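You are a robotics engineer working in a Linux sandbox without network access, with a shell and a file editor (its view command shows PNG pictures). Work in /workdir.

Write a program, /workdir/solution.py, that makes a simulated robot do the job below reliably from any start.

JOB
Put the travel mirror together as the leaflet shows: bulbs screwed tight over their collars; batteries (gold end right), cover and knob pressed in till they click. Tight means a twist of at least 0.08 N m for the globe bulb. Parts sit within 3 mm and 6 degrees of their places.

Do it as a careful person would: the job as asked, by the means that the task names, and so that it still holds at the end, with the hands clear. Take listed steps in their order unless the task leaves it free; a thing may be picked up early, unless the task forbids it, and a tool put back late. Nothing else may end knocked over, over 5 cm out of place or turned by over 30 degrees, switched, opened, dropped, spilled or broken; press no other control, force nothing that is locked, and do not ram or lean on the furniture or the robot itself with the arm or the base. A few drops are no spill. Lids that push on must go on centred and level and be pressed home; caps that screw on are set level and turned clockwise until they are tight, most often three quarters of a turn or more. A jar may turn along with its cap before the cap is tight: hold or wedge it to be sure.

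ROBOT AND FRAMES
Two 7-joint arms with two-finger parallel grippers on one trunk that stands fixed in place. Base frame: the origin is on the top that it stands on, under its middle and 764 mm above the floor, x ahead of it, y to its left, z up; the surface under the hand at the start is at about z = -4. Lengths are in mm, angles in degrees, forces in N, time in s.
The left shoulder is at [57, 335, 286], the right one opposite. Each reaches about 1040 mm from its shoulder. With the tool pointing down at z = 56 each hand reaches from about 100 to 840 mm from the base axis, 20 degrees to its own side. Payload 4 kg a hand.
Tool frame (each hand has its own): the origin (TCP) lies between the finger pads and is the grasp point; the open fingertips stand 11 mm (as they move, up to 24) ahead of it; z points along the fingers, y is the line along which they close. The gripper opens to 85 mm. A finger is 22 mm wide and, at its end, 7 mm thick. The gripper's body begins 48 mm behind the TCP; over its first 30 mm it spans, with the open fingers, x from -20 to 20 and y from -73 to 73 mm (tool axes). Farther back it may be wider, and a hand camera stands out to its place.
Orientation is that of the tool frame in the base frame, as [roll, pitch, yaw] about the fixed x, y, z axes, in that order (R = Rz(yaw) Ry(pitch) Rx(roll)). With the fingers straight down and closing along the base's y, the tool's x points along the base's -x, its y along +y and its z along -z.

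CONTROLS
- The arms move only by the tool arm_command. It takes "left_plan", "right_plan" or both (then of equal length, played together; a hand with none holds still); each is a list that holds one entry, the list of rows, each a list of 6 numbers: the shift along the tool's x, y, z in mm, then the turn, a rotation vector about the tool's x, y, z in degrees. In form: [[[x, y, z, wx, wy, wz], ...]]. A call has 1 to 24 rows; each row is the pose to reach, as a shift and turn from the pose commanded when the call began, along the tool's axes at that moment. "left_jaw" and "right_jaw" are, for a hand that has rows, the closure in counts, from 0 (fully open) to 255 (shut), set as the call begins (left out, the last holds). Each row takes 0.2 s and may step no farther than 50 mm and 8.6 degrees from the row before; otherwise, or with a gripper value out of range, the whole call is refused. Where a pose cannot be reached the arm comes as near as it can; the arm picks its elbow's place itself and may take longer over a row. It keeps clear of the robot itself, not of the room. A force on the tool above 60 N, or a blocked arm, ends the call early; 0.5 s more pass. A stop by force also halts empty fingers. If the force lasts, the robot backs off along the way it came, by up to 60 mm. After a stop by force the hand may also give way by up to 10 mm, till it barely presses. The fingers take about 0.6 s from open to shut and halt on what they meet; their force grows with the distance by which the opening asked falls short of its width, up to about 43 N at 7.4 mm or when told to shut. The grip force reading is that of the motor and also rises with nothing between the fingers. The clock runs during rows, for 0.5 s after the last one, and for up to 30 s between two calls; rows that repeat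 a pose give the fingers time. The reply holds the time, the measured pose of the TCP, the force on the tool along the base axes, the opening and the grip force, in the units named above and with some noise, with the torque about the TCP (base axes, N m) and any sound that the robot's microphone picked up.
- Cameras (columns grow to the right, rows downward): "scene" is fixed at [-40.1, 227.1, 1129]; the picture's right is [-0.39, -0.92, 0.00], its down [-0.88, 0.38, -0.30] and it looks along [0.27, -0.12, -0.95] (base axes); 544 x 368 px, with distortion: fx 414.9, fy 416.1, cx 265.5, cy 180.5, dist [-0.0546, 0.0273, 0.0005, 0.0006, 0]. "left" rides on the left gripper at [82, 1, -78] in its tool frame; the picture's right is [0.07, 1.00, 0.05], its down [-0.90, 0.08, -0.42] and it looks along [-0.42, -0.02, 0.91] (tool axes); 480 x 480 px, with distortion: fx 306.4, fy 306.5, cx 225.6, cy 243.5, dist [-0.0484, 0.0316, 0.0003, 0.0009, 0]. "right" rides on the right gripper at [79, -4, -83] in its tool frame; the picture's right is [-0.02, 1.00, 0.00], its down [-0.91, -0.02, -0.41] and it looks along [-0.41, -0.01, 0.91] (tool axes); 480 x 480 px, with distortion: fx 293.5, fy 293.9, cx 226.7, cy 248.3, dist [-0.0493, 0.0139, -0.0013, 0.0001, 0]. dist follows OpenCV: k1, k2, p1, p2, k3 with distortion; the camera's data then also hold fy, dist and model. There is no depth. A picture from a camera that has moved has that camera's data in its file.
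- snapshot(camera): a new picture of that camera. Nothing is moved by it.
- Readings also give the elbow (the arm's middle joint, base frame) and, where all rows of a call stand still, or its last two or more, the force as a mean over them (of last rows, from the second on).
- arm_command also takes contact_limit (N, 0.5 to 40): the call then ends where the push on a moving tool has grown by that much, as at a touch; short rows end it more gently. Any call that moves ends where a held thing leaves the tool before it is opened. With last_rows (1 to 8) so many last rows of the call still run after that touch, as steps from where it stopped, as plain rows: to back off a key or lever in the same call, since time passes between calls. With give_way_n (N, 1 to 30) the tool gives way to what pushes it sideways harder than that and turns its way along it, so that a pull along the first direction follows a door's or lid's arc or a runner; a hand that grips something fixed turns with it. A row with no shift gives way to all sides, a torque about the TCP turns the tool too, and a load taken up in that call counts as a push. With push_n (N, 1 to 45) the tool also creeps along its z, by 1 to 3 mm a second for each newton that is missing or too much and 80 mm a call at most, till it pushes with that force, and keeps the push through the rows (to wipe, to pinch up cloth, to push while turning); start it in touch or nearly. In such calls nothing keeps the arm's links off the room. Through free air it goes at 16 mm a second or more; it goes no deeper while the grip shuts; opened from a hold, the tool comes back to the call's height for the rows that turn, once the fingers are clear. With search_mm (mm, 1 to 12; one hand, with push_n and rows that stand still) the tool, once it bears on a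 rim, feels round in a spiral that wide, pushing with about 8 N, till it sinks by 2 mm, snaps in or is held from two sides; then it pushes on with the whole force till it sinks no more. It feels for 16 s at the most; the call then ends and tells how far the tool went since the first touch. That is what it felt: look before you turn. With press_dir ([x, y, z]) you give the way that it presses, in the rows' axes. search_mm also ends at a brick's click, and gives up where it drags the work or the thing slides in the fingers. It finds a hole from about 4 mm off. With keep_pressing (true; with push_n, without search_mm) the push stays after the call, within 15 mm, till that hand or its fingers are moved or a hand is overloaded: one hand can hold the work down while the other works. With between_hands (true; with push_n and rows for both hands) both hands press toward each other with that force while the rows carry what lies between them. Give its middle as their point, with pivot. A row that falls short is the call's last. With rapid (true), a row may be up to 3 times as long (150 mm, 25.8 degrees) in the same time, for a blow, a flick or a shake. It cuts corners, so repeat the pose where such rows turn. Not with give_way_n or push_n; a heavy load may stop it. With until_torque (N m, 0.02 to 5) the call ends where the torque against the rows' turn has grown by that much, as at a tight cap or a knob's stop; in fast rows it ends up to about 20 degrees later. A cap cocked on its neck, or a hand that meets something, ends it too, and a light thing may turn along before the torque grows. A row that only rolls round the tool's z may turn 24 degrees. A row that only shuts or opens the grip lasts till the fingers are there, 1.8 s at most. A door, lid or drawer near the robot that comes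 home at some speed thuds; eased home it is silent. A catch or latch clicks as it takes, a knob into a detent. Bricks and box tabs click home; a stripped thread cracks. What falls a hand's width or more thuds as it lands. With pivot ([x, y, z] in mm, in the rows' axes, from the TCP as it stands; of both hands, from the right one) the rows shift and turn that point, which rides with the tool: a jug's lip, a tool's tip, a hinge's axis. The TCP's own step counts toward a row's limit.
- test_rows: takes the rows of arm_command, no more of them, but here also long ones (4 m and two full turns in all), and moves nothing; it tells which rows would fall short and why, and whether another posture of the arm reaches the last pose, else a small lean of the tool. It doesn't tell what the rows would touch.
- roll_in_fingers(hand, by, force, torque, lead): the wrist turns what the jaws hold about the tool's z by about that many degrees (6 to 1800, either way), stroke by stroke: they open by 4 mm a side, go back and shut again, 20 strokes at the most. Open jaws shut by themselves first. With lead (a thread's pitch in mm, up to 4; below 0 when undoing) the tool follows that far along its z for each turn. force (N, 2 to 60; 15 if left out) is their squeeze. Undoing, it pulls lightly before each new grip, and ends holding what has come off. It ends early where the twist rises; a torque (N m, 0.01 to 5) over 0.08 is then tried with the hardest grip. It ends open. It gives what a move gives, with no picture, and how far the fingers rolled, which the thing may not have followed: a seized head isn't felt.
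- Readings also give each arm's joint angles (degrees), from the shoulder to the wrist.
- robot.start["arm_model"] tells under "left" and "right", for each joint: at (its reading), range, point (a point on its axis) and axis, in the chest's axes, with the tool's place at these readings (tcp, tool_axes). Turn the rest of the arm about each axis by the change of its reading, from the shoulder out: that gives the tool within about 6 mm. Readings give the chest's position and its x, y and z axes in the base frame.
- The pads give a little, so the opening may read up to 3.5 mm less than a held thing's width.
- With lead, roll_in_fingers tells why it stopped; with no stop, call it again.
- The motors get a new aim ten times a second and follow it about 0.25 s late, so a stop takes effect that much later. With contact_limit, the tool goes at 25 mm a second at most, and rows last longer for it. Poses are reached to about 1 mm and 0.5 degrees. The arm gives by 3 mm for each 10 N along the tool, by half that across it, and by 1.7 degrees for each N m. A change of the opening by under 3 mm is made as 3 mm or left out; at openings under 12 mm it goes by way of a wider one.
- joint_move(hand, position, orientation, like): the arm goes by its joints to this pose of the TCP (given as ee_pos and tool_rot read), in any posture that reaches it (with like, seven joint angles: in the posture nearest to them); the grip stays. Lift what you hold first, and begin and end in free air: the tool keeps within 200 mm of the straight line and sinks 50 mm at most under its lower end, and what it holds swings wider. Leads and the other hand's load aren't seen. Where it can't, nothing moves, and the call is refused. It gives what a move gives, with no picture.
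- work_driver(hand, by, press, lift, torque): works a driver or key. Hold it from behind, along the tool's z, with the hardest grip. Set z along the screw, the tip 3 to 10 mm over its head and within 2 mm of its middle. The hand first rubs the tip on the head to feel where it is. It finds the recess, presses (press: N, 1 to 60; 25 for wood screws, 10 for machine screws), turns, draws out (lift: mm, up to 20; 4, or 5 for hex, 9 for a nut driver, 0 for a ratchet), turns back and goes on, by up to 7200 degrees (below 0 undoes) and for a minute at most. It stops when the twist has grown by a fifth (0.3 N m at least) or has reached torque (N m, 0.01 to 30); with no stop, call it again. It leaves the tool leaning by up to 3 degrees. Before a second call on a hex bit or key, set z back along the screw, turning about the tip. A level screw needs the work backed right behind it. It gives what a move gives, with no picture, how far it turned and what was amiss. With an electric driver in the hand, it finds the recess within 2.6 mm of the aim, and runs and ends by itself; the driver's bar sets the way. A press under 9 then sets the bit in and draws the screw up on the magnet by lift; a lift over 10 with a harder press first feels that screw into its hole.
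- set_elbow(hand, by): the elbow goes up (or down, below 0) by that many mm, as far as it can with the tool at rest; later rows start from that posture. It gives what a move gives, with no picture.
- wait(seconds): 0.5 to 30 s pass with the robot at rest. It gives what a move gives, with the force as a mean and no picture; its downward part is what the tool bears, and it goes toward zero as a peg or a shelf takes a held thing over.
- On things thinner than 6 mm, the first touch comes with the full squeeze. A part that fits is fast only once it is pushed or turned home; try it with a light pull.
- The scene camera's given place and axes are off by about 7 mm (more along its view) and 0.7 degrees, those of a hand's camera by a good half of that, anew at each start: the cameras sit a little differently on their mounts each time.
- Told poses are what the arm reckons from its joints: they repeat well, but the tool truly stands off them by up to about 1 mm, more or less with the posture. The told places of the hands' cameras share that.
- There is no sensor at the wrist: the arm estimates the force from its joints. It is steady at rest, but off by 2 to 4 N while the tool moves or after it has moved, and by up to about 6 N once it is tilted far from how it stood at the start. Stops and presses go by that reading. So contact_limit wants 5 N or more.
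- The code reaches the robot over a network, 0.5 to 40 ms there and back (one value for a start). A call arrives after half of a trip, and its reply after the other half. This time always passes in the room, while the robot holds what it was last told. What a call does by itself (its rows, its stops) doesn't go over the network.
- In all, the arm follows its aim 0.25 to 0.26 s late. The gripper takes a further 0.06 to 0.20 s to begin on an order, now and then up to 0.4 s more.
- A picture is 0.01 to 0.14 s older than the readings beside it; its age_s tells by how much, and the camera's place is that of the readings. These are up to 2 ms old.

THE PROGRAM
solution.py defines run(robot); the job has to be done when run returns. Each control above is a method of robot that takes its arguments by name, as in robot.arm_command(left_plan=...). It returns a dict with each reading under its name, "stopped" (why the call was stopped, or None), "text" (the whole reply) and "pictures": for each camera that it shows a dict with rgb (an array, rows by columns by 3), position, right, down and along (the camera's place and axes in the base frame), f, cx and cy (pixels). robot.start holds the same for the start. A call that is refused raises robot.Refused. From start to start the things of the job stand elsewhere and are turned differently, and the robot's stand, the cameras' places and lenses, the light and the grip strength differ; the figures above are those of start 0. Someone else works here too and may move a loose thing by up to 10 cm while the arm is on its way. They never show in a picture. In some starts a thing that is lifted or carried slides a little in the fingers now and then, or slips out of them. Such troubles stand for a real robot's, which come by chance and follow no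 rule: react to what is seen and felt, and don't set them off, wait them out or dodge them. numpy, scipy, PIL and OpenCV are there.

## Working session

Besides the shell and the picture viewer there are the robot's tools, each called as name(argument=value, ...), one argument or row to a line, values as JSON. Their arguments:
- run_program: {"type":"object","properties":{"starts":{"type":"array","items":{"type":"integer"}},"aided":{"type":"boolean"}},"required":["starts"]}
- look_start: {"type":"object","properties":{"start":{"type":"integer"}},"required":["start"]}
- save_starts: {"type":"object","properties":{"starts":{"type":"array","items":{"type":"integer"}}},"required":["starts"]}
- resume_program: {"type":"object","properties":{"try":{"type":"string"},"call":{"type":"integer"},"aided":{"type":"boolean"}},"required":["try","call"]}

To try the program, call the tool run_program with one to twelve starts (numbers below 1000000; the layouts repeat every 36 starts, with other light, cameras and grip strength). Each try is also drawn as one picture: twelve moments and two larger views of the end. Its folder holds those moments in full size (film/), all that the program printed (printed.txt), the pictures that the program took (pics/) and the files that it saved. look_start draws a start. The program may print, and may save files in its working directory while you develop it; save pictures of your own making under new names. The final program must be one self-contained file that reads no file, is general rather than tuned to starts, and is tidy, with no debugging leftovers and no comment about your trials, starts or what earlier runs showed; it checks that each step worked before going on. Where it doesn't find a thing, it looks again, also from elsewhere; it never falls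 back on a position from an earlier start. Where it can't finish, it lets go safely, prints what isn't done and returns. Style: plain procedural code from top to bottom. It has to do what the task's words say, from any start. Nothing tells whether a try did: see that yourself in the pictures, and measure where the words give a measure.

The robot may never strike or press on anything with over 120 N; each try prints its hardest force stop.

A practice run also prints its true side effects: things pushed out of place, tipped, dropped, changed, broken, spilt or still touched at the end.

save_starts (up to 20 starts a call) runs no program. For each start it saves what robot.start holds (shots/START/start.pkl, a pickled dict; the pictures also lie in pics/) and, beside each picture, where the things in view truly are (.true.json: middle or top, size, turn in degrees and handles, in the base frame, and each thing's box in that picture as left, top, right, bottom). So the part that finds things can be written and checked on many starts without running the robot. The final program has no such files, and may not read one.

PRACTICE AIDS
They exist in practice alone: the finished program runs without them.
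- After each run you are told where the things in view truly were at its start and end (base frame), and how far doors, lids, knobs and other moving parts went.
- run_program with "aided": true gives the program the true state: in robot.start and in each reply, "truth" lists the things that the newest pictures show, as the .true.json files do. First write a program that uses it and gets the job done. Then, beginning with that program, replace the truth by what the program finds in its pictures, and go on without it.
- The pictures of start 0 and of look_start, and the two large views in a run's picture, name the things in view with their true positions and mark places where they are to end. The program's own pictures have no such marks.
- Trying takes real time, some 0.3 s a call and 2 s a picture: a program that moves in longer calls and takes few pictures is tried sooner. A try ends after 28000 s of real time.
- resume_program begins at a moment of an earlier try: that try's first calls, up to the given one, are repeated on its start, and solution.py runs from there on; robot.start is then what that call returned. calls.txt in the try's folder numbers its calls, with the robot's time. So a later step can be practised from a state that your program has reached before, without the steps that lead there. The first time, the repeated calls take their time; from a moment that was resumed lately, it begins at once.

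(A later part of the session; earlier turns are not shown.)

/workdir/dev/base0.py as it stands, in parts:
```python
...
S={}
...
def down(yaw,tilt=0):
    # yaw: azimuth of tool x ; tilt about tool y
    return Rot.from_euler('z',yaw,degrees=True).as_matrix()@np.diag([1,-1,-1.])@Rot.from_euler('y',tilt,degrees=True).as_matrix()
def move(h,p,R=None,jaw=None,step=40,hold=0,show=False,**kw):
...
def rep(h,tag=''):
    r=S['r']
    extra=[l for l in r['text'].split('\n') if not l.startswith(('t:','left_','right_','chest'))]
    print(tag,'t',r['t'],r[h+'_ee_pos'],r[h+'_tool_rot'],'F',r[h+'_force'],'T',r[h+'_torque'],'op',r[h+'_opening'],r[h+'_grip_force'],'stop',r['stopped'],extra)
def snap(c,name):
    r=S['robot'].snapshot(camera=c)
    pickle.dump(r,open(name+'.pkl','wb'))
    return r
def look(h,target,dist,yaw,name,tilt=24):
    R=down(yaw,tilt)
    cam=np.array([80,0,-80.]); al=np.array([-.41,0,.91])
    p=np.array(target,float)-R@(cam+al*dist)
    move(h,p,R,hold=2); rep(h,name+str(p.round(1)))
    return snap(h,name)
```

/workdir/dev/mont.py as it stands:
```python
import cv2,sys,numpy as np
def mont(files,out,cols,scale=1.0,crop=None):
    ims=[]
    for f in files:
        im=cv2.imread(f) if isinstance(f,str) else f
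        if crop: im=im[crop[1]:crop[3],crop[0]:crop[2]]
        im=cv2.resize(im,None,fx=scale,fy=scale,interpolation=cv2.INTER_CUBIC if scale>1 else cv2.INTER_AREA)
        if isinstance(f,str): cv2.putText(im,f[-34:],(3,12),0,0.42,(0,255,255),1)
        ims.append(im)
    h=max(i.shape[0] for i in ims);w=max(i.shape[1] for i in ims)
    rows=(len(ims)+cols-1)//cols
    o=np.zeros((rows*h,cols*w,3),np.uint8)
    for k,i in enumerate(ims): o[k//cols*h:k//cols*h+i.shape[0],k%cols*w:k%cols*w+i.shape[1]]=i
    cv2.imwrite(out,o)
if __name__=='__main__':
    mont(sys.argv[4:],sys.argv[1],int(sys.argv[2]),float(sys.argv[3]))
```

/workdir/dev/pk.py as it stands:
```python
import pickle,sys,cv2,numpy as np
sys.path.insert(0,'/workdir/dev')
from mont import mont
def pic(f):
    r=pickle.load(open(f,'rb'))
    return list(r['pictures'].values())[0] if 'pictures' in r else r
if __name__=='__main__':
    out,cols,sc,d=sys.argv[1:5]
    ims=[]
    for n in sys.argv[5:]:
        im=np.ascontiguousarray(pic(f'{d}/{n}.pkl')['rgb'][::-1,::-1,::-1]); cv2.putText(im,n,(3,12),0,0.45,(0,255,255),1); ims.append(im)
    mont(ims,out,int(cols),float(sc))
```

```bash
cd /workdir; python3 - <<'E'
import pickle,numpy as np
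from scipy.spatial.transform import Rotation as Rot
np.set_printoptions(precision=2,suppress=True,linewidth=200)
o=[]
for s in list(range(38))+[45,61,72,97]:
    r=pickle.load(open(f'shots/{s}/start.pkl','rb'))
    for h in('left','right'):
        p=r['pictures'][h];R=Rot.from_euler('xyz',r[h+'_tool_rot'],degrees=True).as_matrix()
        o.append(np.r_[R.T@(p['position']-r[h+'_ee_pos']),R.T@p['along'],R.T@p['right'],p['f'],p['cx'],p['cy'],p['dist'][:2],p['rgb'].shape[:2],p['rgb'].mean()])
    if s%3==0: print(s,r['left_joint angles'],r['right_joint angles'])
o=np.array(o);print(o.min(0));print(o.max(0));print(o.mean(0));print(o.std(0))
E
cat dev/base0.py > solution.py; cat >> solution.py <<'E'
def run(robot):
    S['robot']=robot; S['r']=robot.start
    move('right',[350,-300,300])
    for h,views in (('left',[(180,24,330),(135,10,330),(180,0,330),(225,10,330),(270,24,330),(315,24,330),(355,35,340),(270,0,330),(180,45,400)]),
                    ('right',[(180,24,330),(225,10,330),(180,0,330),(135,10,330),(90,24,330),(45,24,330),(5,35,340),(90,0,330),(180,45,400)])):
        for k,(yaw,tilt,d) in enumerate(views):
            look(h,[300,94,30],d,yaw,f'{h}{k}',tilt)
        sg=1 if h=='left' else -1
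        for k,(t,yaw,tilt,d) in enumerate([([235,190,30],180,24,150),([235,20,30],180,24,150),([235,0,30],180+90*sg,10,150),([235,170,30],180+90*sg,10,150),([300,-25,30],180+90*sg,24,150),([300,215,30],180,15,150)]):
            look(h,t,d,yaw,f'{h}{k+9}',tilt)
        move(h,[350,330*sg,300],down(180))
        for j in (255,170,128):
            move(h,[350,330*sg,300],down(180),jaw=j,hold=3); rep(h); snap(h,f'{h}jaw{j}')
E
```

```text
0 [-31.5, 23.5, -54.1, 93.0, 19.7, 73.8, 154.1] [7.2, 23.7, -34.3, 83.2, 13.5, 77.2, 137.7]
3 [-36.5, 18.2, -72.0, 90.3, 17.4, 84.2, 143.5] [-6.2, 16.3, -40.5, 82.6, 10.6, 84.9, 145.8]
6 [-22.0, 25.7, -49.1, 88.8, 19.9, 74.6, 150.4] [-8.9, 20.1, -45.4, 91.9, 14.7, 74.3, 141.3]
9 [34.6, 41.0, 0.0, 41.8, 0.0, 97.2, 145.4] [-56.3, 5.7, 17.7, 97.6, -1.8, 76.9, -105.7]
12 [115.4, -41.8, 76.5, 102.2, 40.4, 89.5, 136.5] [36.9, 16.9, -7.7, 85.8, 2.4, 77.4, 135.4]
15 [-37.5, 21.1, -56.3, 95.0, 18.2, 73.7, 157.8] [16.8, 22.5, -22.0, 79.5, 8.3, 79.6, 141.3]
18 [-22.8, 22.6, 24.1, 78.9, -9.2, 80.4, -133.2] [52.5, 27.5, 0.1, 65.8, -0.1, 86.7, 127.6]
21 [-5.6, 20.1, -39.8, 96.2, 13.7, 68.6, 142.4] [-10.3, 20.6, -46.5, 94.1, 15.5, 72.1, 140.7]
24 [27.0, 29.2, -15.8, 79.1, 8.0, 72.8, 136.8] [8.5, 24.6, 45.1, 87.0, -17.8, 75.8, -141.6]
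27 [-1.5, 7.6, -20.6, 97.1, 2.9, 75.9, 160.7] [25.4, 26.3, -15.0, 78.6, 6.8, 75.8, 139.4]
30 [23.4, 14.7, 59.0, 98.0, -13.0, 74.6, -141.8] [49.9, 25.9, 0.3, 79.6, -0.1, 74.6, 130.5]
33 [44.2, 27.0, 67.5, 98.3, -26.0, 72.4, -150.7] [12.0, 34.5, -28.2, 65.3, 15.7, 83.7, 142.4]
36 [6.5, 32.5, 39.4, 76.9, -20.5, 77.6, -147.2] [24.2, 24.5, -14.6, 78.9, 6.1, 77.2, 141.2]
45 [39.8, 25.3, -12.1, 84.8, 5.4, 70.5, 127.4] [-57.7, 24.7, 21.5, 82.0, -9.1, 75.0, -100.2]
72 [-17.9, 18.3, -30.7, 97.6, 10.1, 66.8, 164.5] [36.4, 15.2, -6.8, 84.5, 1.8, 80.4, 136.7]
[ 73.27  -6.56 -84.8   -0.5   -0.07   0.87  -0.11   0.99  -0.09 253.3  225.6  225.6   -0.07  -0.02 480.   480.    99.83]
[ 84.7    6.11 -77.1   -0.35   0.06   0.93   0.1    1.     0.1  334.4  253.   254.4    0.01   0.04 480.   480.   163.62]
[ 79.93  -0.32 -80.82  -0.42  -0.01   0.9   -0.     1.     0.01 293.7  240.32 240.87  -0.03   0.01 480.   480.   135.32]
[ 2.97  3.87  2.09  0.05  0.04  0.02  0.06  0.    0.05 20.3   6.94  6.92  0.02  0.01  0.    0.   12.26]
```

run_program(
  starts=[0],
  aided=true,
)

```text
start 0: the program ran to its end; ended at 89 s after 75 calls; force stops 0; side effects: none; picture: runs/006_start0/film.png
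truly, at the start (base frame, mm): travel mirror middle [328.0, 94.0, 22.0], turned -92.0 degrees; chrome collar middle [285.0, -116.0, 12.0], turned -92.0 degrees; chrome collar middle [144.0, -297.0, 4.0], turned -9.0 degrees; chrome collar middle [59.0, -180.0, 4.0], turned 16.0 degrees; chrome collar middle [75.0, -66.0, 4.0], turned 162.0 degrees; chrome collar middle [217.0, -300.0, 12.0], turned -76.0 degrees; chrome collar middle [217.0, -242.0, 12.0], turned -92.0 degrees; globe bulb middle [447.0, 321.0, 34.0], turned -92.0 degrees; globe bulb middle [489.0, 198.0, 23.0], turned 179.0 degrees; globe bulb middle [350.0, 474.0, 23.0], turned -94.0 degrees; globe bulb middle [496.0, 389.0, 25.0], turned -15.0 degrees; globe bulb middle [501.0, 456.0, 23.0], turned 23.0 degrees; globe bulb middle [436.0, 471.0, 23.0], turned -110.0 degrees; battery middle [364.0, -117.0, 11.0], turned -2.0 degrees; battery middle [363.0, -164.0, 11.0], turned 178.0 degrees; battery middle [362.0, -211.0, 11.0], turned 178.0 degrees
truly, at the end (base frame, mm): travel mirror middle [328.0, 94.0, 22.0], turned -92.0 degrees; chrome collar middle [285.0, -116.0, 12.0], turned -92.0 degrees; chrome collar middle [144.0, -297.0, 4.0], turned -9.0 degrees; chrome collar middle [59.0, -180.0, 4.0], turned 16.0 degrees; chrome collar middle [75.0, -66.0, 4.0], turned 162.0 degrees; chrome collar middle [217.0, -300.0, 12.0], turned -76.0 degrees; chrome collar middle [217.0, -242.0, 12.0], turned -92.0 degrees; globe bulb middle [447.0, 321.0, 34.0], turned -92.0 degrees; globe bulb middle [489.0, 198.0, 23.0], turned 179.0 degrees; globe bulb middle [350.0, 474.0, 23.0], turned -94.0 degrees; globe bulb middle [496.0, 389.0, 25.0], turned -15.0 degrees; globe bulb middle [501.0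, 456.0, 23.0], turned 23.0 degrees; globe bulb middle [436.0, 471.0, 23.0], turned -110.0 degrees; battery middle [364.0, -117.0, 11.0], turned -2.0 degrees; battery middle [363.0, -164.0, 11.0], turned 178.0 degrees; battery middle [362.0, -211.0, 11.0], turned 178.0 degrees
e tool's z of: [240.0, -180.0]"]
right8[441.4  94.  290.2] t 66.4 [415.0, 103.6, 282.2] [-173.3, -37.5, 159.9] F [-1.7, -1.2, 1.3] T [-0.12, -0.23, -0.15] op 85.3 0.0 stop None ['right hand out of reach, approached as far as the arm can: row 11 (row 11: joint 6 at its end (1 is at the shoulder); short by 5.0 mm and 3.0 degrees)', "right joints allow a turn about the tool's z of: [280.0, -70.0]"]
right9[274.9 190.   74.1] t 68.3 [276.3, 188.9, 76.7] [180.0, -24.1, 179.8] F [-0.6, -1.2, 0.3] T [-0.04, -0.15, -0.04] op 85.3 0.0 stop None ['right hand out of reach, approached as far as the arm can: row 7 (row 7: the arm would meet the other arm; short by 4.0 mm and 0.0 degrees)', "right joints allow a turn about the tool's z of: [320.0, -80.0]"]
right10[274.9  20.   74.1] t 70.3 [274.7, 20.1, 75.0] [180.0, -24.1, 179.8] F [-0.4, 0.3, 0.8] T [-0.28, -0.01, 0.11] op 85.3 0.0 stop None ["right joints allow a turn about the tool's z of: [360.0, -100.0]"]
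right11[235.  -28.   82.4] t 73.6 [235.9, -28.0, 82.1] [-179.9, -10.0, 90.1] F [-0.7, -0.4, 1.2] T [-0.01, -0.11, -0.01] op 85.3 0.1 stop None ["right joints allow a turn about the tool's z of: [280.0, -210.0]"]
right12[235.  142.   82.4] t 75.6 [234.3, 141.5, 81.9] [-180.0, -10.0, 90.1] F [-1.2, 0.1, -0.2] T [-0.02, -0.23, 0.05] op 85.3 0.0 stop None ["right joints allow a turn about the tool's z of: [250.0, -210.0]"]
right13[300.  -64.9  74.1] t 77.8 [299.5, -65.0, 75.0] [179.8, -23.8, 90.2] F [-1.8, 0.1, 1.0] T [0.07, -0.15, -0.05] op 85.3 0.0 stop None ["right joints allow a turn about the tool's z of: [310.0, -200.0]"]
right14[332.5 215.   79.8] t 80.7 [334.1, 211.5, 79.6] [-179.9, -15.1, 178.8] F [-0.3, -1.7, 0.0] T [0.13, -0.05, -0.07] op 85.3 0.1 stop None ['right hand out of reach, approached as far as the arm can: row 12 (row 12: the arm would meet the other arm; short by 3.0 mm and 1.0 degrees)', "right joints allow a turn about the tool's z of: [300.0, -80.0]"]
 t 86.6 [349.4, -330.0, 299.8] [179.8, -0.1, 180.0] F [-0.2, -0.9, -0.3] T [0.19, -0.02, 0.14] op 0.0 34.4 stop None ["right joints allow a turn about the tool's z of: [350.0, -80.0]"]
 t 88.0 [349.8, -330.0, 300.3] [-179.9, 0.1, -180.0] F [0.2, -1.2, 1.2] T [0.2, 0.05, 0.07] op 27.9 0.1 stop None ["right joints allow a turn about the tool's z of: [350.0, -80.0]"]
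 t 89.3 [349.9, -330.0, 300.2] [-179.9, 0.0, -180.0] F [-0.3, -1.3, 0.2] T [0.2, -0.01, 0.07] op 42.8 0.0 stop None ["right joints allow a turn about the tool's z of: [350.0, -80.0]"]
```

```bash
cd /workdir; python3 dev/pk.py v/a.png 6 0.66 runs/006_start0 left{0..14} leftjaw255 leftjaw170 rightjaw128; grep -c "out of reach" runs/006_start0/printed.txt; grep "out of reach" runs/006_start0/printed.txt | cut -c1-10
```

```text
8
left8[441.
left12[235
 t 41.5 [3
 t 42.7 [3
 t 44.0 [3
right8[441
right9[274
right14[33
```

View /workdir/v/a.png

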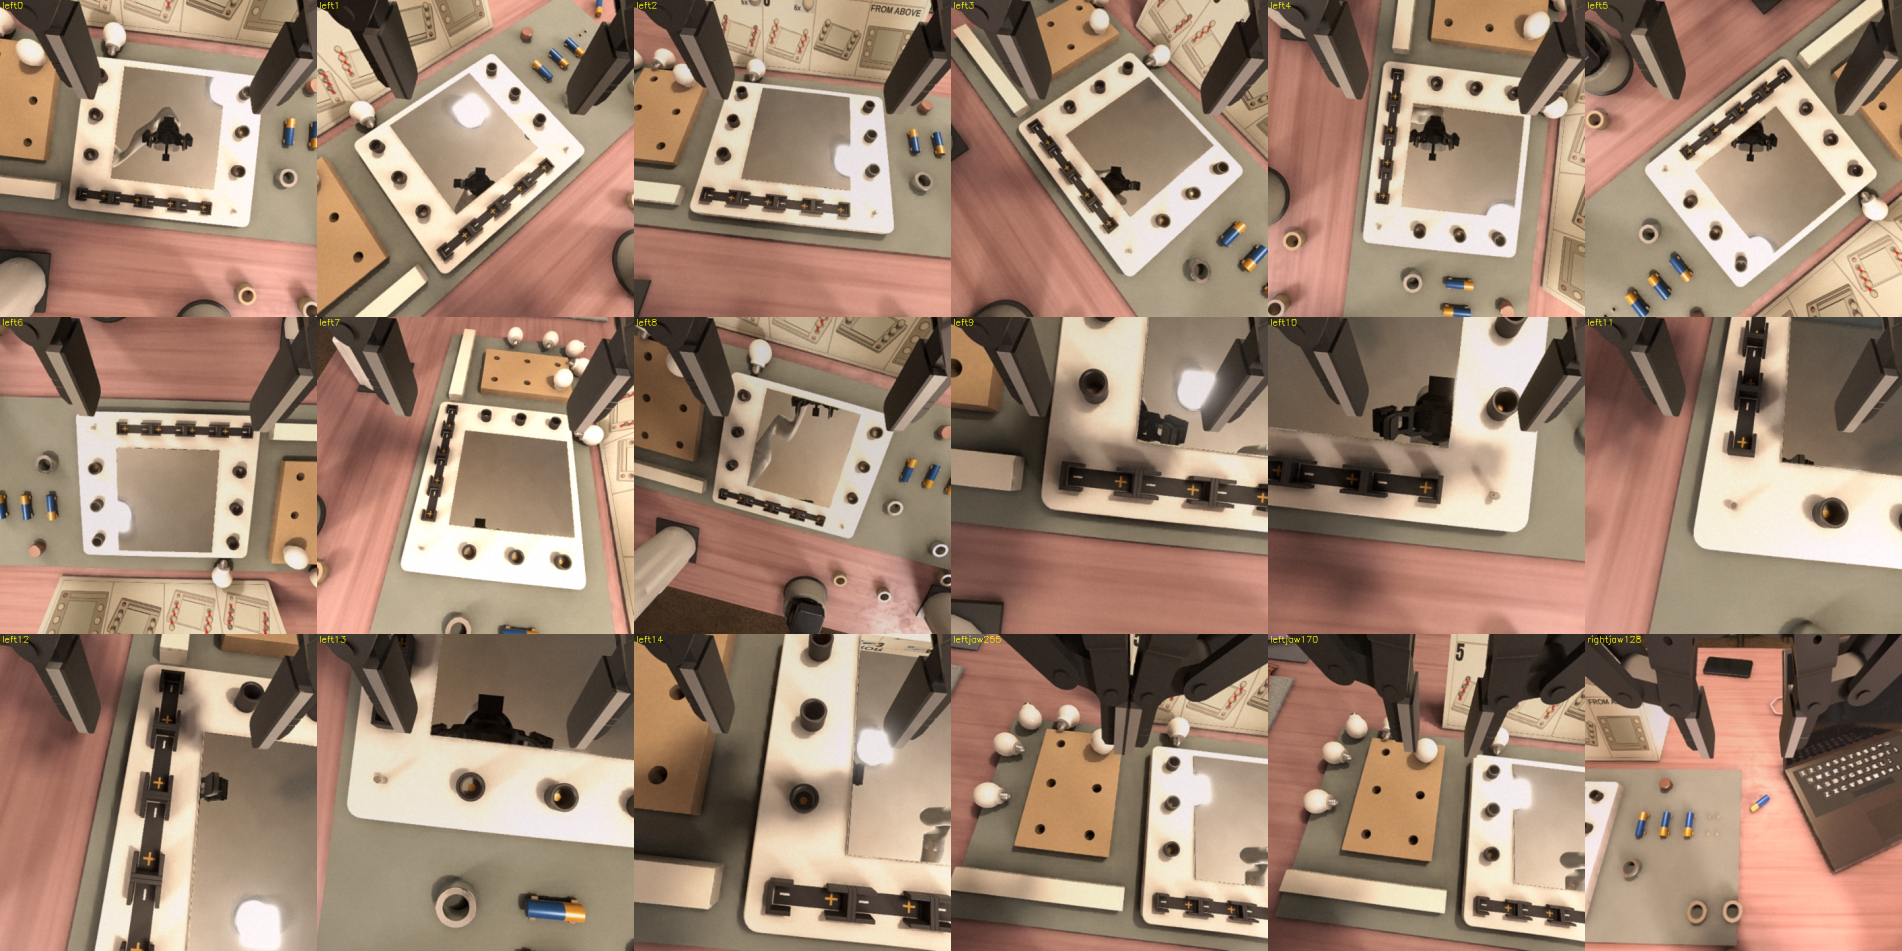

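```bash
cd /workdir; cat > dev/g0.py <<'E'
import numpy as np, cv2, pickle,sys
from scipy.spatial.transform import Rotation as Rot
sys.path.insert(0,'/workdir/dev')
from pk import pic
from mont import mont
np.set_printoptions(precision=2,suppress=True,linewidth=200)
def campose(p,e=None):
    R=np.c_[p['right'],p['down'],p['along']]; C=np.array(p['position'],float)
    if e is not None: C=C+R@e[:3]; R=R@Rot.from_rotvec(e[3:6],degrees=True).as_matrix()
    return C,R
def proj(p,X,e=None):
    C,R=campose(p,e); q=(np.asarray(X,float)-C)@R; x=q[...,0]/q[...,2]; y=q[...,1]/q[...,2]
    k1,k2,p1,p2,k3=p['dist']; r2=x*x+y*y; g=1+r2*(k1+r2*(k2+r2*k3))
    return np.stack([p['f']*(x*g+2*p1*x*y+p2*(r2+2*x*x))+p['cx'],p['fy']*(y*g+p1*(r2+2*y*y)+2*p2*x*y)+p['cy']],-1)
def Rz(a): return Rot.from_euler('z',a,degrees=True).as_matrix()
def ortho(p,O,U,V,ur,vr,res,e=None,grid=10):
    u=np.arange(ur[0],ur[1],res);v=np.arange(vr[1],vr[0],-res)
    X=O+u[None,:,None]*U+v[:,None,None]*V; uv=proj(p,X,e).astype(np.float32)
    im=cv2.remap(np.ascontiguousarray(p['rgb'][...,::-1]),uv[...,0],uv[...,1],cv2.INTER_CUBIC)
    if grid:
        for a in range(int(np.ceil(ur[0]/grid))*grid,int(ur[1]),grid):
            for b in range(int(np.ceil(vr[0]/grid))*grid,int(vr[1]),grid):
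                cv2.circle(im,(int(round((a-ur[0])/res)),int(round((vr[1]-b)/res))),1,(0,255,0),-1)
                if a%(2*grid)==0 and b==int(np.ceil(vr[0]/grid))*grid: cv2.putText(im,str(a),(int((a-ur[0])/res)-8,im.shape[0]-3),0,.4,(255,0,0))
                if b%(2*grid)==0 and a==int(np.ceil(ur[0]/grid))*grid: cv2.putText(im,str(b),(2,int((vr[1]-b)/res)+4),0,.4,(255,0,0))
    return im
E
cat > dev/t1.py <<'E'
from g0 import *
from scipy.optimize import least_squares
R=Rz(-92);O=np.array([328,94,0.])
out={}
for h in('left','right'):
    ps=[pic(f'/workdir/runs/006_start0/{h}{k}.pkl') for k in range(15)]
    X0=np.array([O+R@[-84+54.5*i,-101,26] for i in range(4)])
    obs=[]
    for k,p in enumerate(ps):
        im=p['rgb'].astype(float); g=im[...,0]-im[...,2]
        dark=cv2.medianBlur(p['rgb'][...,2].copy(),5)<90
        m=((g>45)&dark).astype(np.uint8)
        n,lab,st,cen=cv2.connectedComponentsWithStats(m)
        for i,X in enumerate(X0):
            uv=proj(p,X); sc=p['f']/np.linalg.norm(X-p['position'])
            c=[j for j in range(1,n) if np.linalg.norm(cen[j]-uv)<9*sc and 10<st[j,4]/sc**2<50]
            if c:
                j=max(c,key=lambda j:g[lab==j].sum()); w=np.clip(g-25,0,None)*cv2.dilate((lab==j).astype(np.uint8),np.ones((3,3)))*dark; yy,xx=np.mgrid[:480,:480]
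                obs.append((k,i,np.array([(w*xx).sum(),(w*yy).sum()])/w.sum()))
    def res(x): return np.r_[np.concatenate([proj(ps[k],x[6+3*i:9+3*i],x[:6])-uv for k,i,uv in obs]),x[:3]/20,x[3:6]/2]
    s=least_squares(res,np.r_[np.zeros(6),X0.ravel()],loss='soft_l1',f_scale=.5)
    print(h,len(obs),s.x[:6],np.median(abs(s.fun)),'\n',(s.x[6:].reshape(4,3)-O)@R)
    out[h]=s.x[:6]
pickle.dump(out,open('/workdir/dev/e0.pkl','wb'))
ims=[ortho(pic(f'/workdir/runs/006_start0/{n}.pkl'),O+[0,0,24],R[:,0],R[:,1],(-165,165),(-140,140),.35,out[n[:4].replace('righ','right')]) for n in('left0','right4')]
mont(ims,'/workdir/v/a.png',2)
E
cd dev; python3 t1.py
```

```text
left 26 [ 1.56  1.89  4.26 -0.23  0.11 -0.28] 0.11896991799849657 
 [[ -91.76 -101.76   26.22]
 [ -37.26 -101.24   25.88]
 [  17.16 -100.75   26.17]
 [  71.11 -100.45   25.04]]
right 10 [ 2.02  2.78  0.95  0.05  0.03 -0.16] 0.04377552133047402 
 [[ -90.7  -100.18   26.62]
 [ -36.55  -99.8    25.82]
 [  17.79  -99.64   25.42]
 [  67.18 -108.71  -83.67]]
```

View /workdir/v/a.png

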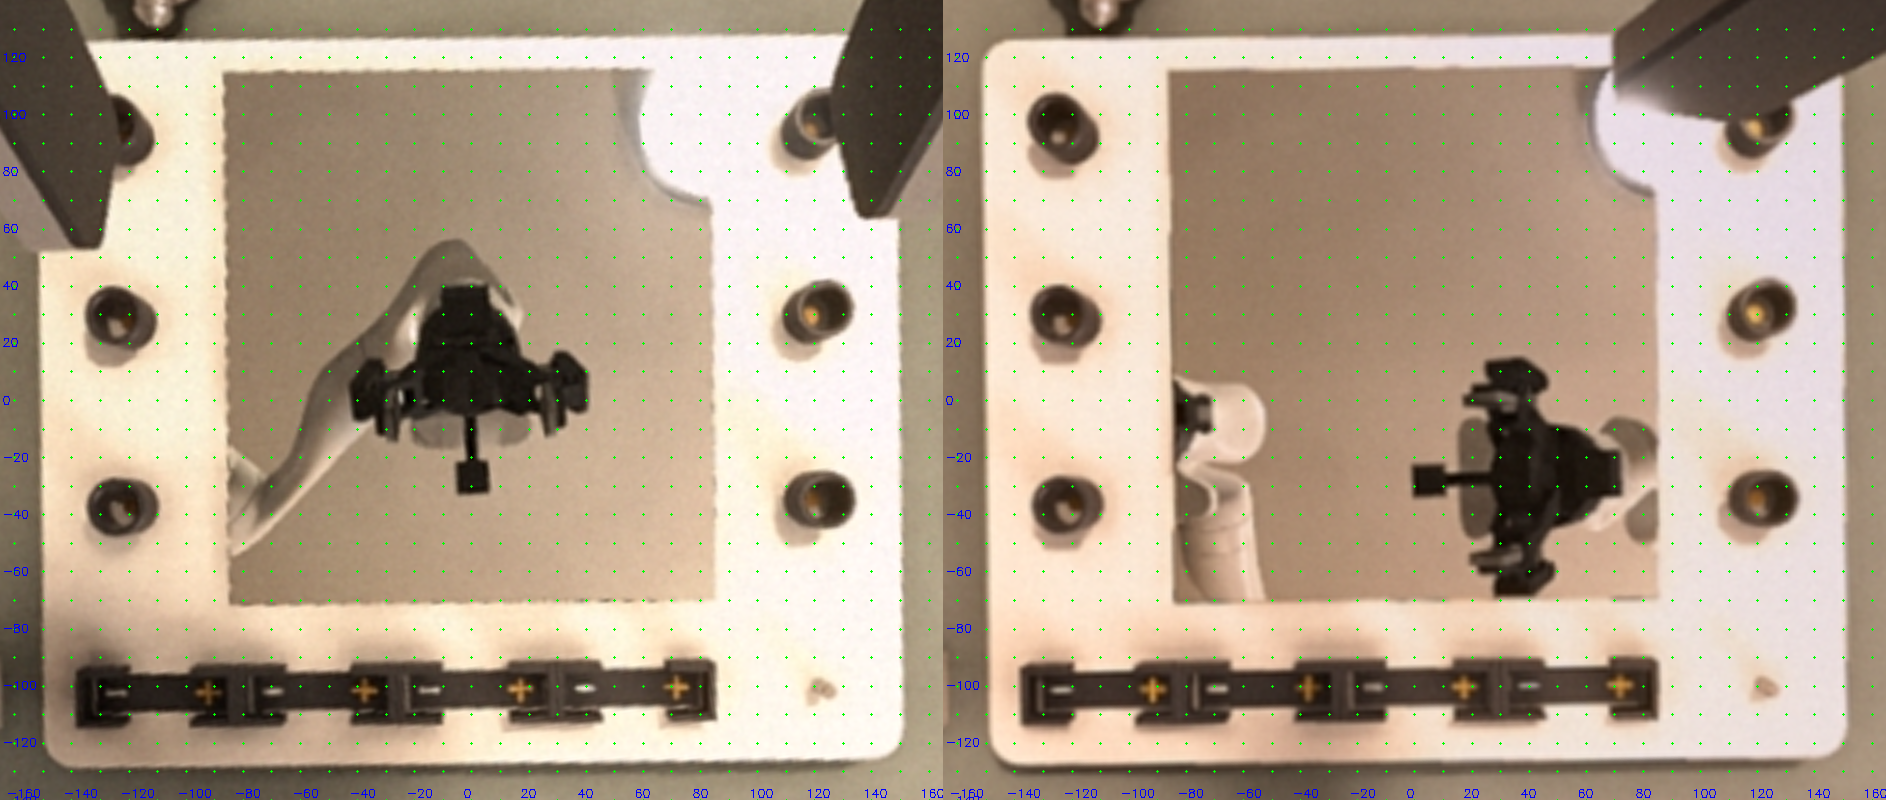

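```bash
cd /workdir/dev; cat >> g0.py <<'E'
from scipy import ndimage as ndi
def box(x0,x1,y0,y1,z0,z1): return np.array([[x,y,z] for x in(x0,x1) for y in(y0,y1) for z in(z0,z1)],float)
def lathe(prof,n=48,c=(0,0)):
    a=np.arange(n)*2*np.pi/n
    return np.concatenate([np.c_[c[0]+r*np.cos(a),c[1]+r*np.sin(a),np.full(n,z)] for r,z in prof])
def outline(p,parts,e,step=2,union=True):
    hulls=[];off=0
    for P in parts:
        uv=proj(p,P,e); C,R=campose(p,e); q=(P-C)@R
        if (q[:,2]>20).all() and (np.hypot(q[:,0],q[:,1])/q[:,2]).max()<1.6:
            i=cv2.convexHull(uv.astype(np.float32),returnPoints=False).ravel(); hulls.append((i+off,uv[i]))
        off+=len(P)
    out=[]
    for k,(i,h) in enumerate(hulls):
        d=np.roll(h,-1,0)-h;L=np.linalg.norm(d,axis=1);cs=np.r_[0,np.cumsum(L)]
        s=np.arange(step/2,cs[-1],step);j=np.searchsorted(cs,s)-1;t=(s-cs[j])/L[j]
        n=np.c_[d[j,1],-d[j,0]]/L[j,None];q=h[j]+t[:,None]*d[j]
        ok=(q>8).all(1)&(q<471).all(1)
        ok&=~((q[:,1]>285)&(abs(q[:,0]-215)>85))
        if union:
            for m,(_,g) in enumerate(hulls):
                if m!=k:
                    dd=np.roll(g,-1,0)-g;nn=np.c_[dd[:,1],-dd[:,0]];nn/=np.linalg.norm(nn,axis=1)[:,None]+1e-9
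                    ok&=((q+1.5*n)@nn.T-(g*nn).sum(1)).max(1)>1
        out.append(np.c_[i[j],np.roll(i,-1)[j],t,n][ok])
    return np.concatenate(out) if out else np.zeros((0,5))
def edges(p,q,n,r,pol):
    s=np.arange(-r-1,r+1.01,.5);P=(q[:,None]+s[None,:,None]*n[:,None]).astype(np.float32)
    im=cv2.GaussianBlur(p['rgb'].astype(np.float32),(0,0),.6)
    v=cv2.remap(im,P[...,0],P[...,1],cv2.INTER_CUBIC,borderMode=cv2.BORDER_REPLICATE)
    d=v[:,2:]-v[:,:-2];g=pol*d.mean(2) if pol else np.sqrt((d*d).mean(2));s=s[1:-1]
    j=1+np.argmax(g[:,1:-1]*((g[:,1:-1]>=g[:,2:])&(g[:,1:-1]>=g[:,:-2])),1);k=np.arange(len(q))
    a,b,c=g[k,j-1],g[k,j],g[k,j+1]
    return s[j]+.25*(a-c)/np.minimum(a-2*b+c,-1e-6),b*(b>=a)*(b>=c)
def fit(ps,model,x0,sig,pol,ranges=(6,4,3,2,2),union=True,thr=8):
    # model(x,k)->parts,e,bias
    x=np.array(x0,float);sig=np.array(sig,float)
    for r in ranges:
        ob=[]
        for k,p in enumerate(ps):
            parts,e,b=model(x,k);o=outline(p,parts,e,union=union)
            if not len(o): continue
            V=np.concatenate(parts);a,bb,t,n=o[:,0].astype(int),o[:,1].astype(int),o[:,2:3],o[:,3:]
            q=proj(p,V[a]*(1-t)+V[bb]*t,e);s,g=edges(p,q,n,r,pol);ok=g>thr
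            ob.append((k,a[ok],bb[ok],t[ok],n[ok],(q+s[:,None]*n)[ok]))
        def res(x):
            o=[]
            for k,a,bb,t,n,q in ob:
                parts,e,b=model(x,k);V=np.concatenate(parts);o.append(((proj(ps[k],V[a]*(1-t)+V[bb]*t,e)-q)*n).sum(1)+b)
            return np.concatenate(o)
        f=res(x);J=np.stack([(res(x+d*1e-3)-f)/1e-3 for d in np.diag(sig)],1);dx=np.zeros(len(x))
        for it in range(8):
            w=1/(1+((f+J@dx)/(r/6))**2);H=J.T@(J*w[:,None])+np.eye(len(x));dx=-np.linalg.solve(H,J.T@(w*f)+(x-x0)/sig)
        x=x+dx*sig
    return x,np.sqrt(np.diag(np.linalg.inv(H)))*sig,np.median(abs(f+J@dx)),ob
def draw(p,parts,e,c,half,sc,union=True):
    im=cv2.warpAffine(np.ascontiguousarray(p['rgb'][...,::-1]),np.array([[sc,0,sc*(half-c[0])],[0,sc,sc*(half-c[1])]]),(int(2*half*sc),)*2,flags=cv2.INTER_CUBIC)
    o=outline(p,parts,e,union=union);V=np.concatenate(parts)
    for q in proj(p,V[o[:,0].astype(int)]*(1-o[:,2:3])+V[o[:,1].astype(int)]*o[:,2:3],e): cv2.circle(im,tuple(np.round((q-c+half)*sc).astype(int).tolist()),1,(0,255,0),-1)
    return im
E
cat > t2.py <<'E'
from g0 import *
E0=pickle.load(open('e0.pkl','rb'))
names='sx sy0 sp sr sh hx hp hy hl hw hh hg fw fh'.split()
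g0_=[128,-38,70,10.3,17,-115,58,-107,29.5,11.5,13,13,8.5,2]
def geom(g):
    sx,sy0,sp,sr,sh,hx,hp,hy,hl,hw,hh,hg,fw,fh=g
    P=[lathe([(sr,0),(sr,sh)],32,(a*sx,sy0+sp*i)) for a in(-1,1) for i in range(3)]
    e=[hx-hl]+[hx+hp*i+s*hg for i in range(4) for s in(-1,1)]+[hx+3*hp+hl]
    P+=[box(e[2*i],e[2*i+1],hy-hw,hy+hw,0,hh) for i in range(5)]
    P+=[box(e[2*i+1],e[2*i+2],hy-fw,hy+fw,0,fh) for i in range(4)]
    return P
out={}
for h in('left','right'):
    ps=[pic(f'/workdir/runs/006_start0/{h}{k}.pkl') for k in range(15)]
    if h=='left': ps+=[pic(f'/workdir/runs/005_start0/{n}.pkl') for n in 'bat1 bat2 bat3 shaft shaft2 sock sock2'.split()]
    cache={}
    def model(x,k):
        key=x.tobytes()
        if key not in cache: cache.clear(); R=Rz(x[9]); cache[key]=[x[6:9]+x[10]*P@R.T for P in geom(x[12:])]
        return cache[key],x[:6],x[11]
    sg=[1e-3,1e-3]+[2]*12
    x,sd,m,ob=fit(ps,model,np.r_[E0[h],328,94,24,-91.6,.94,0,g0_],np.r_[5,5,5,.5,.5,.5,5,5,5,2,.03,.5,sg],1,thr=12)
    print(h,m,x[:12],x[10].round(4),sd[:12]);print({n:float(v.round(2)) for n,v in zip(names,x[12:])})
    out[h]=x
    if h=='left':
        ims=[draw(ps[k],*model(x,k)[:2],np.array(c),75,4) for k,c in((17,(250,230)),(21,(270,100)),(10,(270,240)))]
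        mont(ims,'/workdir/v/a.png',3)
pickle.dump(out,open('e1.pkl','wb'))
E
time python3 t2.py
```

```text
left 0.18954022913170887 [  1.84   2.32   4.69  -0.16   0.1   -0.17 327.19  94.7   25.43 -91.54   0.92  -0.2 ] 0.9247 [0.05 0.05 0.06 0.01 0.01 0.01 0.04 0.03 0.06 0.01 0.   0.04]
{'sx': 128.0, 'sy0': -38.0, 'sp': 69.06, 'sr': 10.67, 'sh': 15.46, 'hx': -116.53, 'hp': 58.7, 'hy': -108.21, 'hl': 29.43, 'hw': 10.9, 'hh': 9.64, 'hg': 12.29, 'fw': 7.43, 'fh': -0.03}Traceback (most recent call last):
  File "/workdir/dev/t2.py", line 26, in <module>
    ims=[draw(ps[k],*model(x,k)[:2],np.array(c),75,4) for k,c in((17,(250,230)),(21,(270,100)),(10,(270,240)))]
         ~~~~^^^^^^^^^^^^^^^^^^^^^^^^^^^^^^^^^^^^^^^^
  File "/workdir/dev/g0.py", line 83, in draw
    im=cv2.warpAffine(np.ascontiguousarray(p['rgb'][...,::-1]),np.array([[sc,0,sc*(half-c[0])],[0,sc,sc*(half-c[1])]]),(int(2*half*sc),)*2,flags=cv2.INTER_CUBIC)
cv2.error: OpenCV(4.12.0) /io/opencv/modules/imgproc/src/imgwarp.cpp:2729: error: (-215:Assertion failed) (M0.type() == CV_32F || M0.type() == CV_64F) && M0.rows == 2 && M0.cols == 3 in function 'warpAffine'


real	0m1.410s
user	0m1.953s
sys	0m0.128s
```

View /workdir/v/a.png

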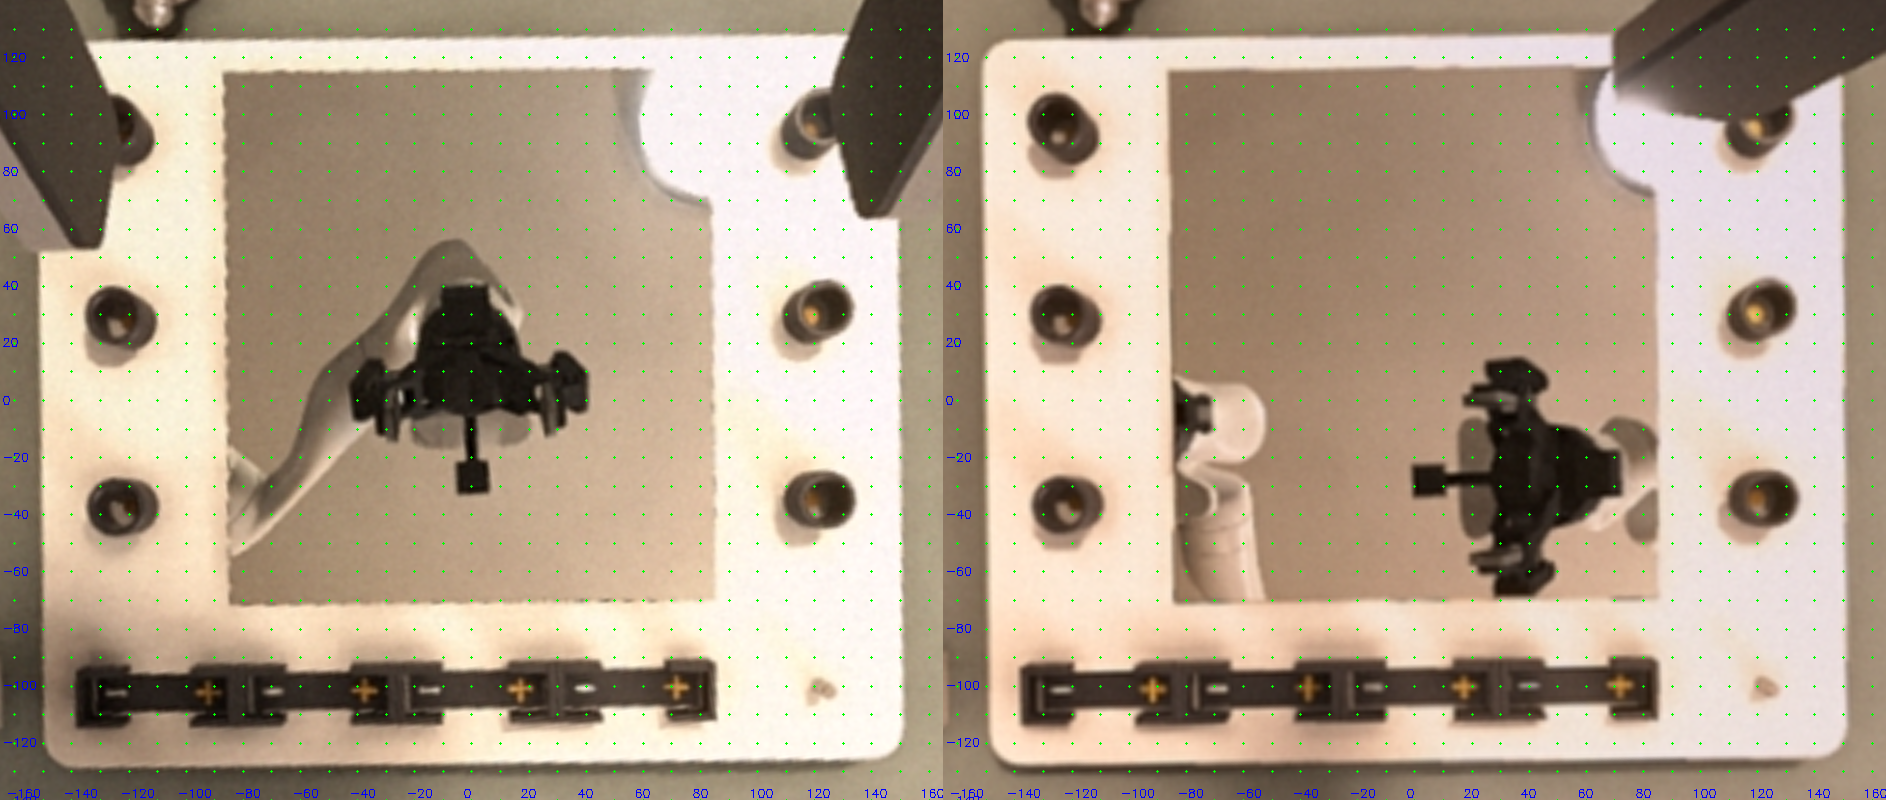

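```bash
cd /workdir/dev; sed -i 's/\[0,sc,sc\*(half-c\[1\])\]\])/[0,sc,sc*(half-c[1])]],float)/' g0.py; sed -i 's/^g0_=.*/g0_=[126,-37,68,10.5,15.5,-114.7,57.8,-106,29,10.8,9.5,12,7.4,0.5]/' t2.py; python3 t2.py && cat > t3.py <<'E'
from g0 import *
X=pickle.load(open('e1.pkl','rb'))
def P(n): return pic(f'/workdir/runs/{"006" if n[:4] in("left","righ") else "005"}_start0/{n}.pkl')
ims=[]
Z=np.array([0,0,1.])
def side(n,h,O,ur,vr,res):
    p=P(n);d=O-p['position'];U=np.cross(d,Z);U/=np.linalg.norm(U);print(n,U@Rz(X[h][9]))
    return ortho(p,O,U*.94,Z*.94,ur,vr,res,X[h][:6],5)
x=X['left'];R=Rz(x[9]);O=x[6:9]+x[10]*R@[126,-106,0]
ims.append(side('shaft2','left',O,(-20,20),(-10,30),.1))
ims.append(side('left11','left',O,(-20,20),(-10,30),.1))
ims.append(ortho(P('left13'),O+[0,0,12],R[:,0]*.94,R[:,1]*.94,(-20,20),(-20,20),.1,x[:6],5))
O=x[6:9]+x[10]*R@[126,-37,15.5]
ims.append(ortho(P('left13'),O,R[:,0]*.94,R[:,1]*.94,(-20,20),(-20,20),.1,x[:6],5))
ims[-1]=(255*(ims[-1]/255)**.5).astype(np.uint8)
R2=Rz(-94)
ims.append(ortho(P('bulb'),np.array([350,474,23.3]),R2[:,0]*.94,R2[:,1]*.94,(-35,35),(-35,35),.175,x[:6],5))
x=X['right']
ims.append(ortho(P('batt'),np.array([363,-164,11.4]),R[:,0]*.94,R[:,1]*.94,(-30,30),(-30,30),.15,x[:6],5))
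ims.append(ortho(P('collar'),np.array([285,-116,19.3]),R[:,0]*.94,R[:,1]*.94,(-20,20),(-20,20),.1,x[:6],5))
O=x[6:9]+x[10]*R@[58.7,-106,9.5]
ims.append(ortho(P('right10'),O,R[:,0]*.94,R[:,1]*.94,(-35,35),(-35,35),.175,x[:6],5))
ims[-1]=(255*(ims[-1]/255)**.5).astype(np.uint8)
mont(ims,'/workdir/v/b.png',4)
E
python3 t3.py
```

```text
left 0.18906956430325125 [  1.84   2.32   4.69  -0.16   0.1   -0.16 326.81  94.71  25.44 -91.54   0.94  -0.2 ] 0.9393 [0.05 0.05 0.06 0.01 0.01 0.01 0.04 0.03 0.06 0.01 0.   0.04]
{'sx': 126.0, 'sy0': -37.0, 'sp': 67.98, 'sr': 10.51, 'sh': 15.19, 'hx': -114.72, 'hp': 57.79, 'hy': -106.11, 'hl': 28.97, 'hw': 10.73, 'hh': 9.47, 'hg': 12.09, 'fw': 7.31, 'fh': -0.05}
right 0.16369544123322902 [  3.51   2.38   1.08   0.01  -0.16   0.04 327.94  93.95  25.48 -91.68   0.94  -0.29] 0.9399 [0.05 0.05 0.11 0.01 0.01 0.01 0.05 0.03 0.13 0.01 0.   0.04]
{'sx': 126.0, 'sy0': -37.0, 'sp': 67.94, 'sr': 10.53, 'sh': 14.8, 'hx': -114.62, 'hp': 57.8, 'hy': -105.99, 'hl': 28.95, 'hw': 10.76, 'hh': 9.31, 'hg': 12.02, 'fw': 7.3, 'fh': -0.15}
shaft2 [1.   0.07 0.  ]
left11 [-0.52  0.85  0.  ]
```

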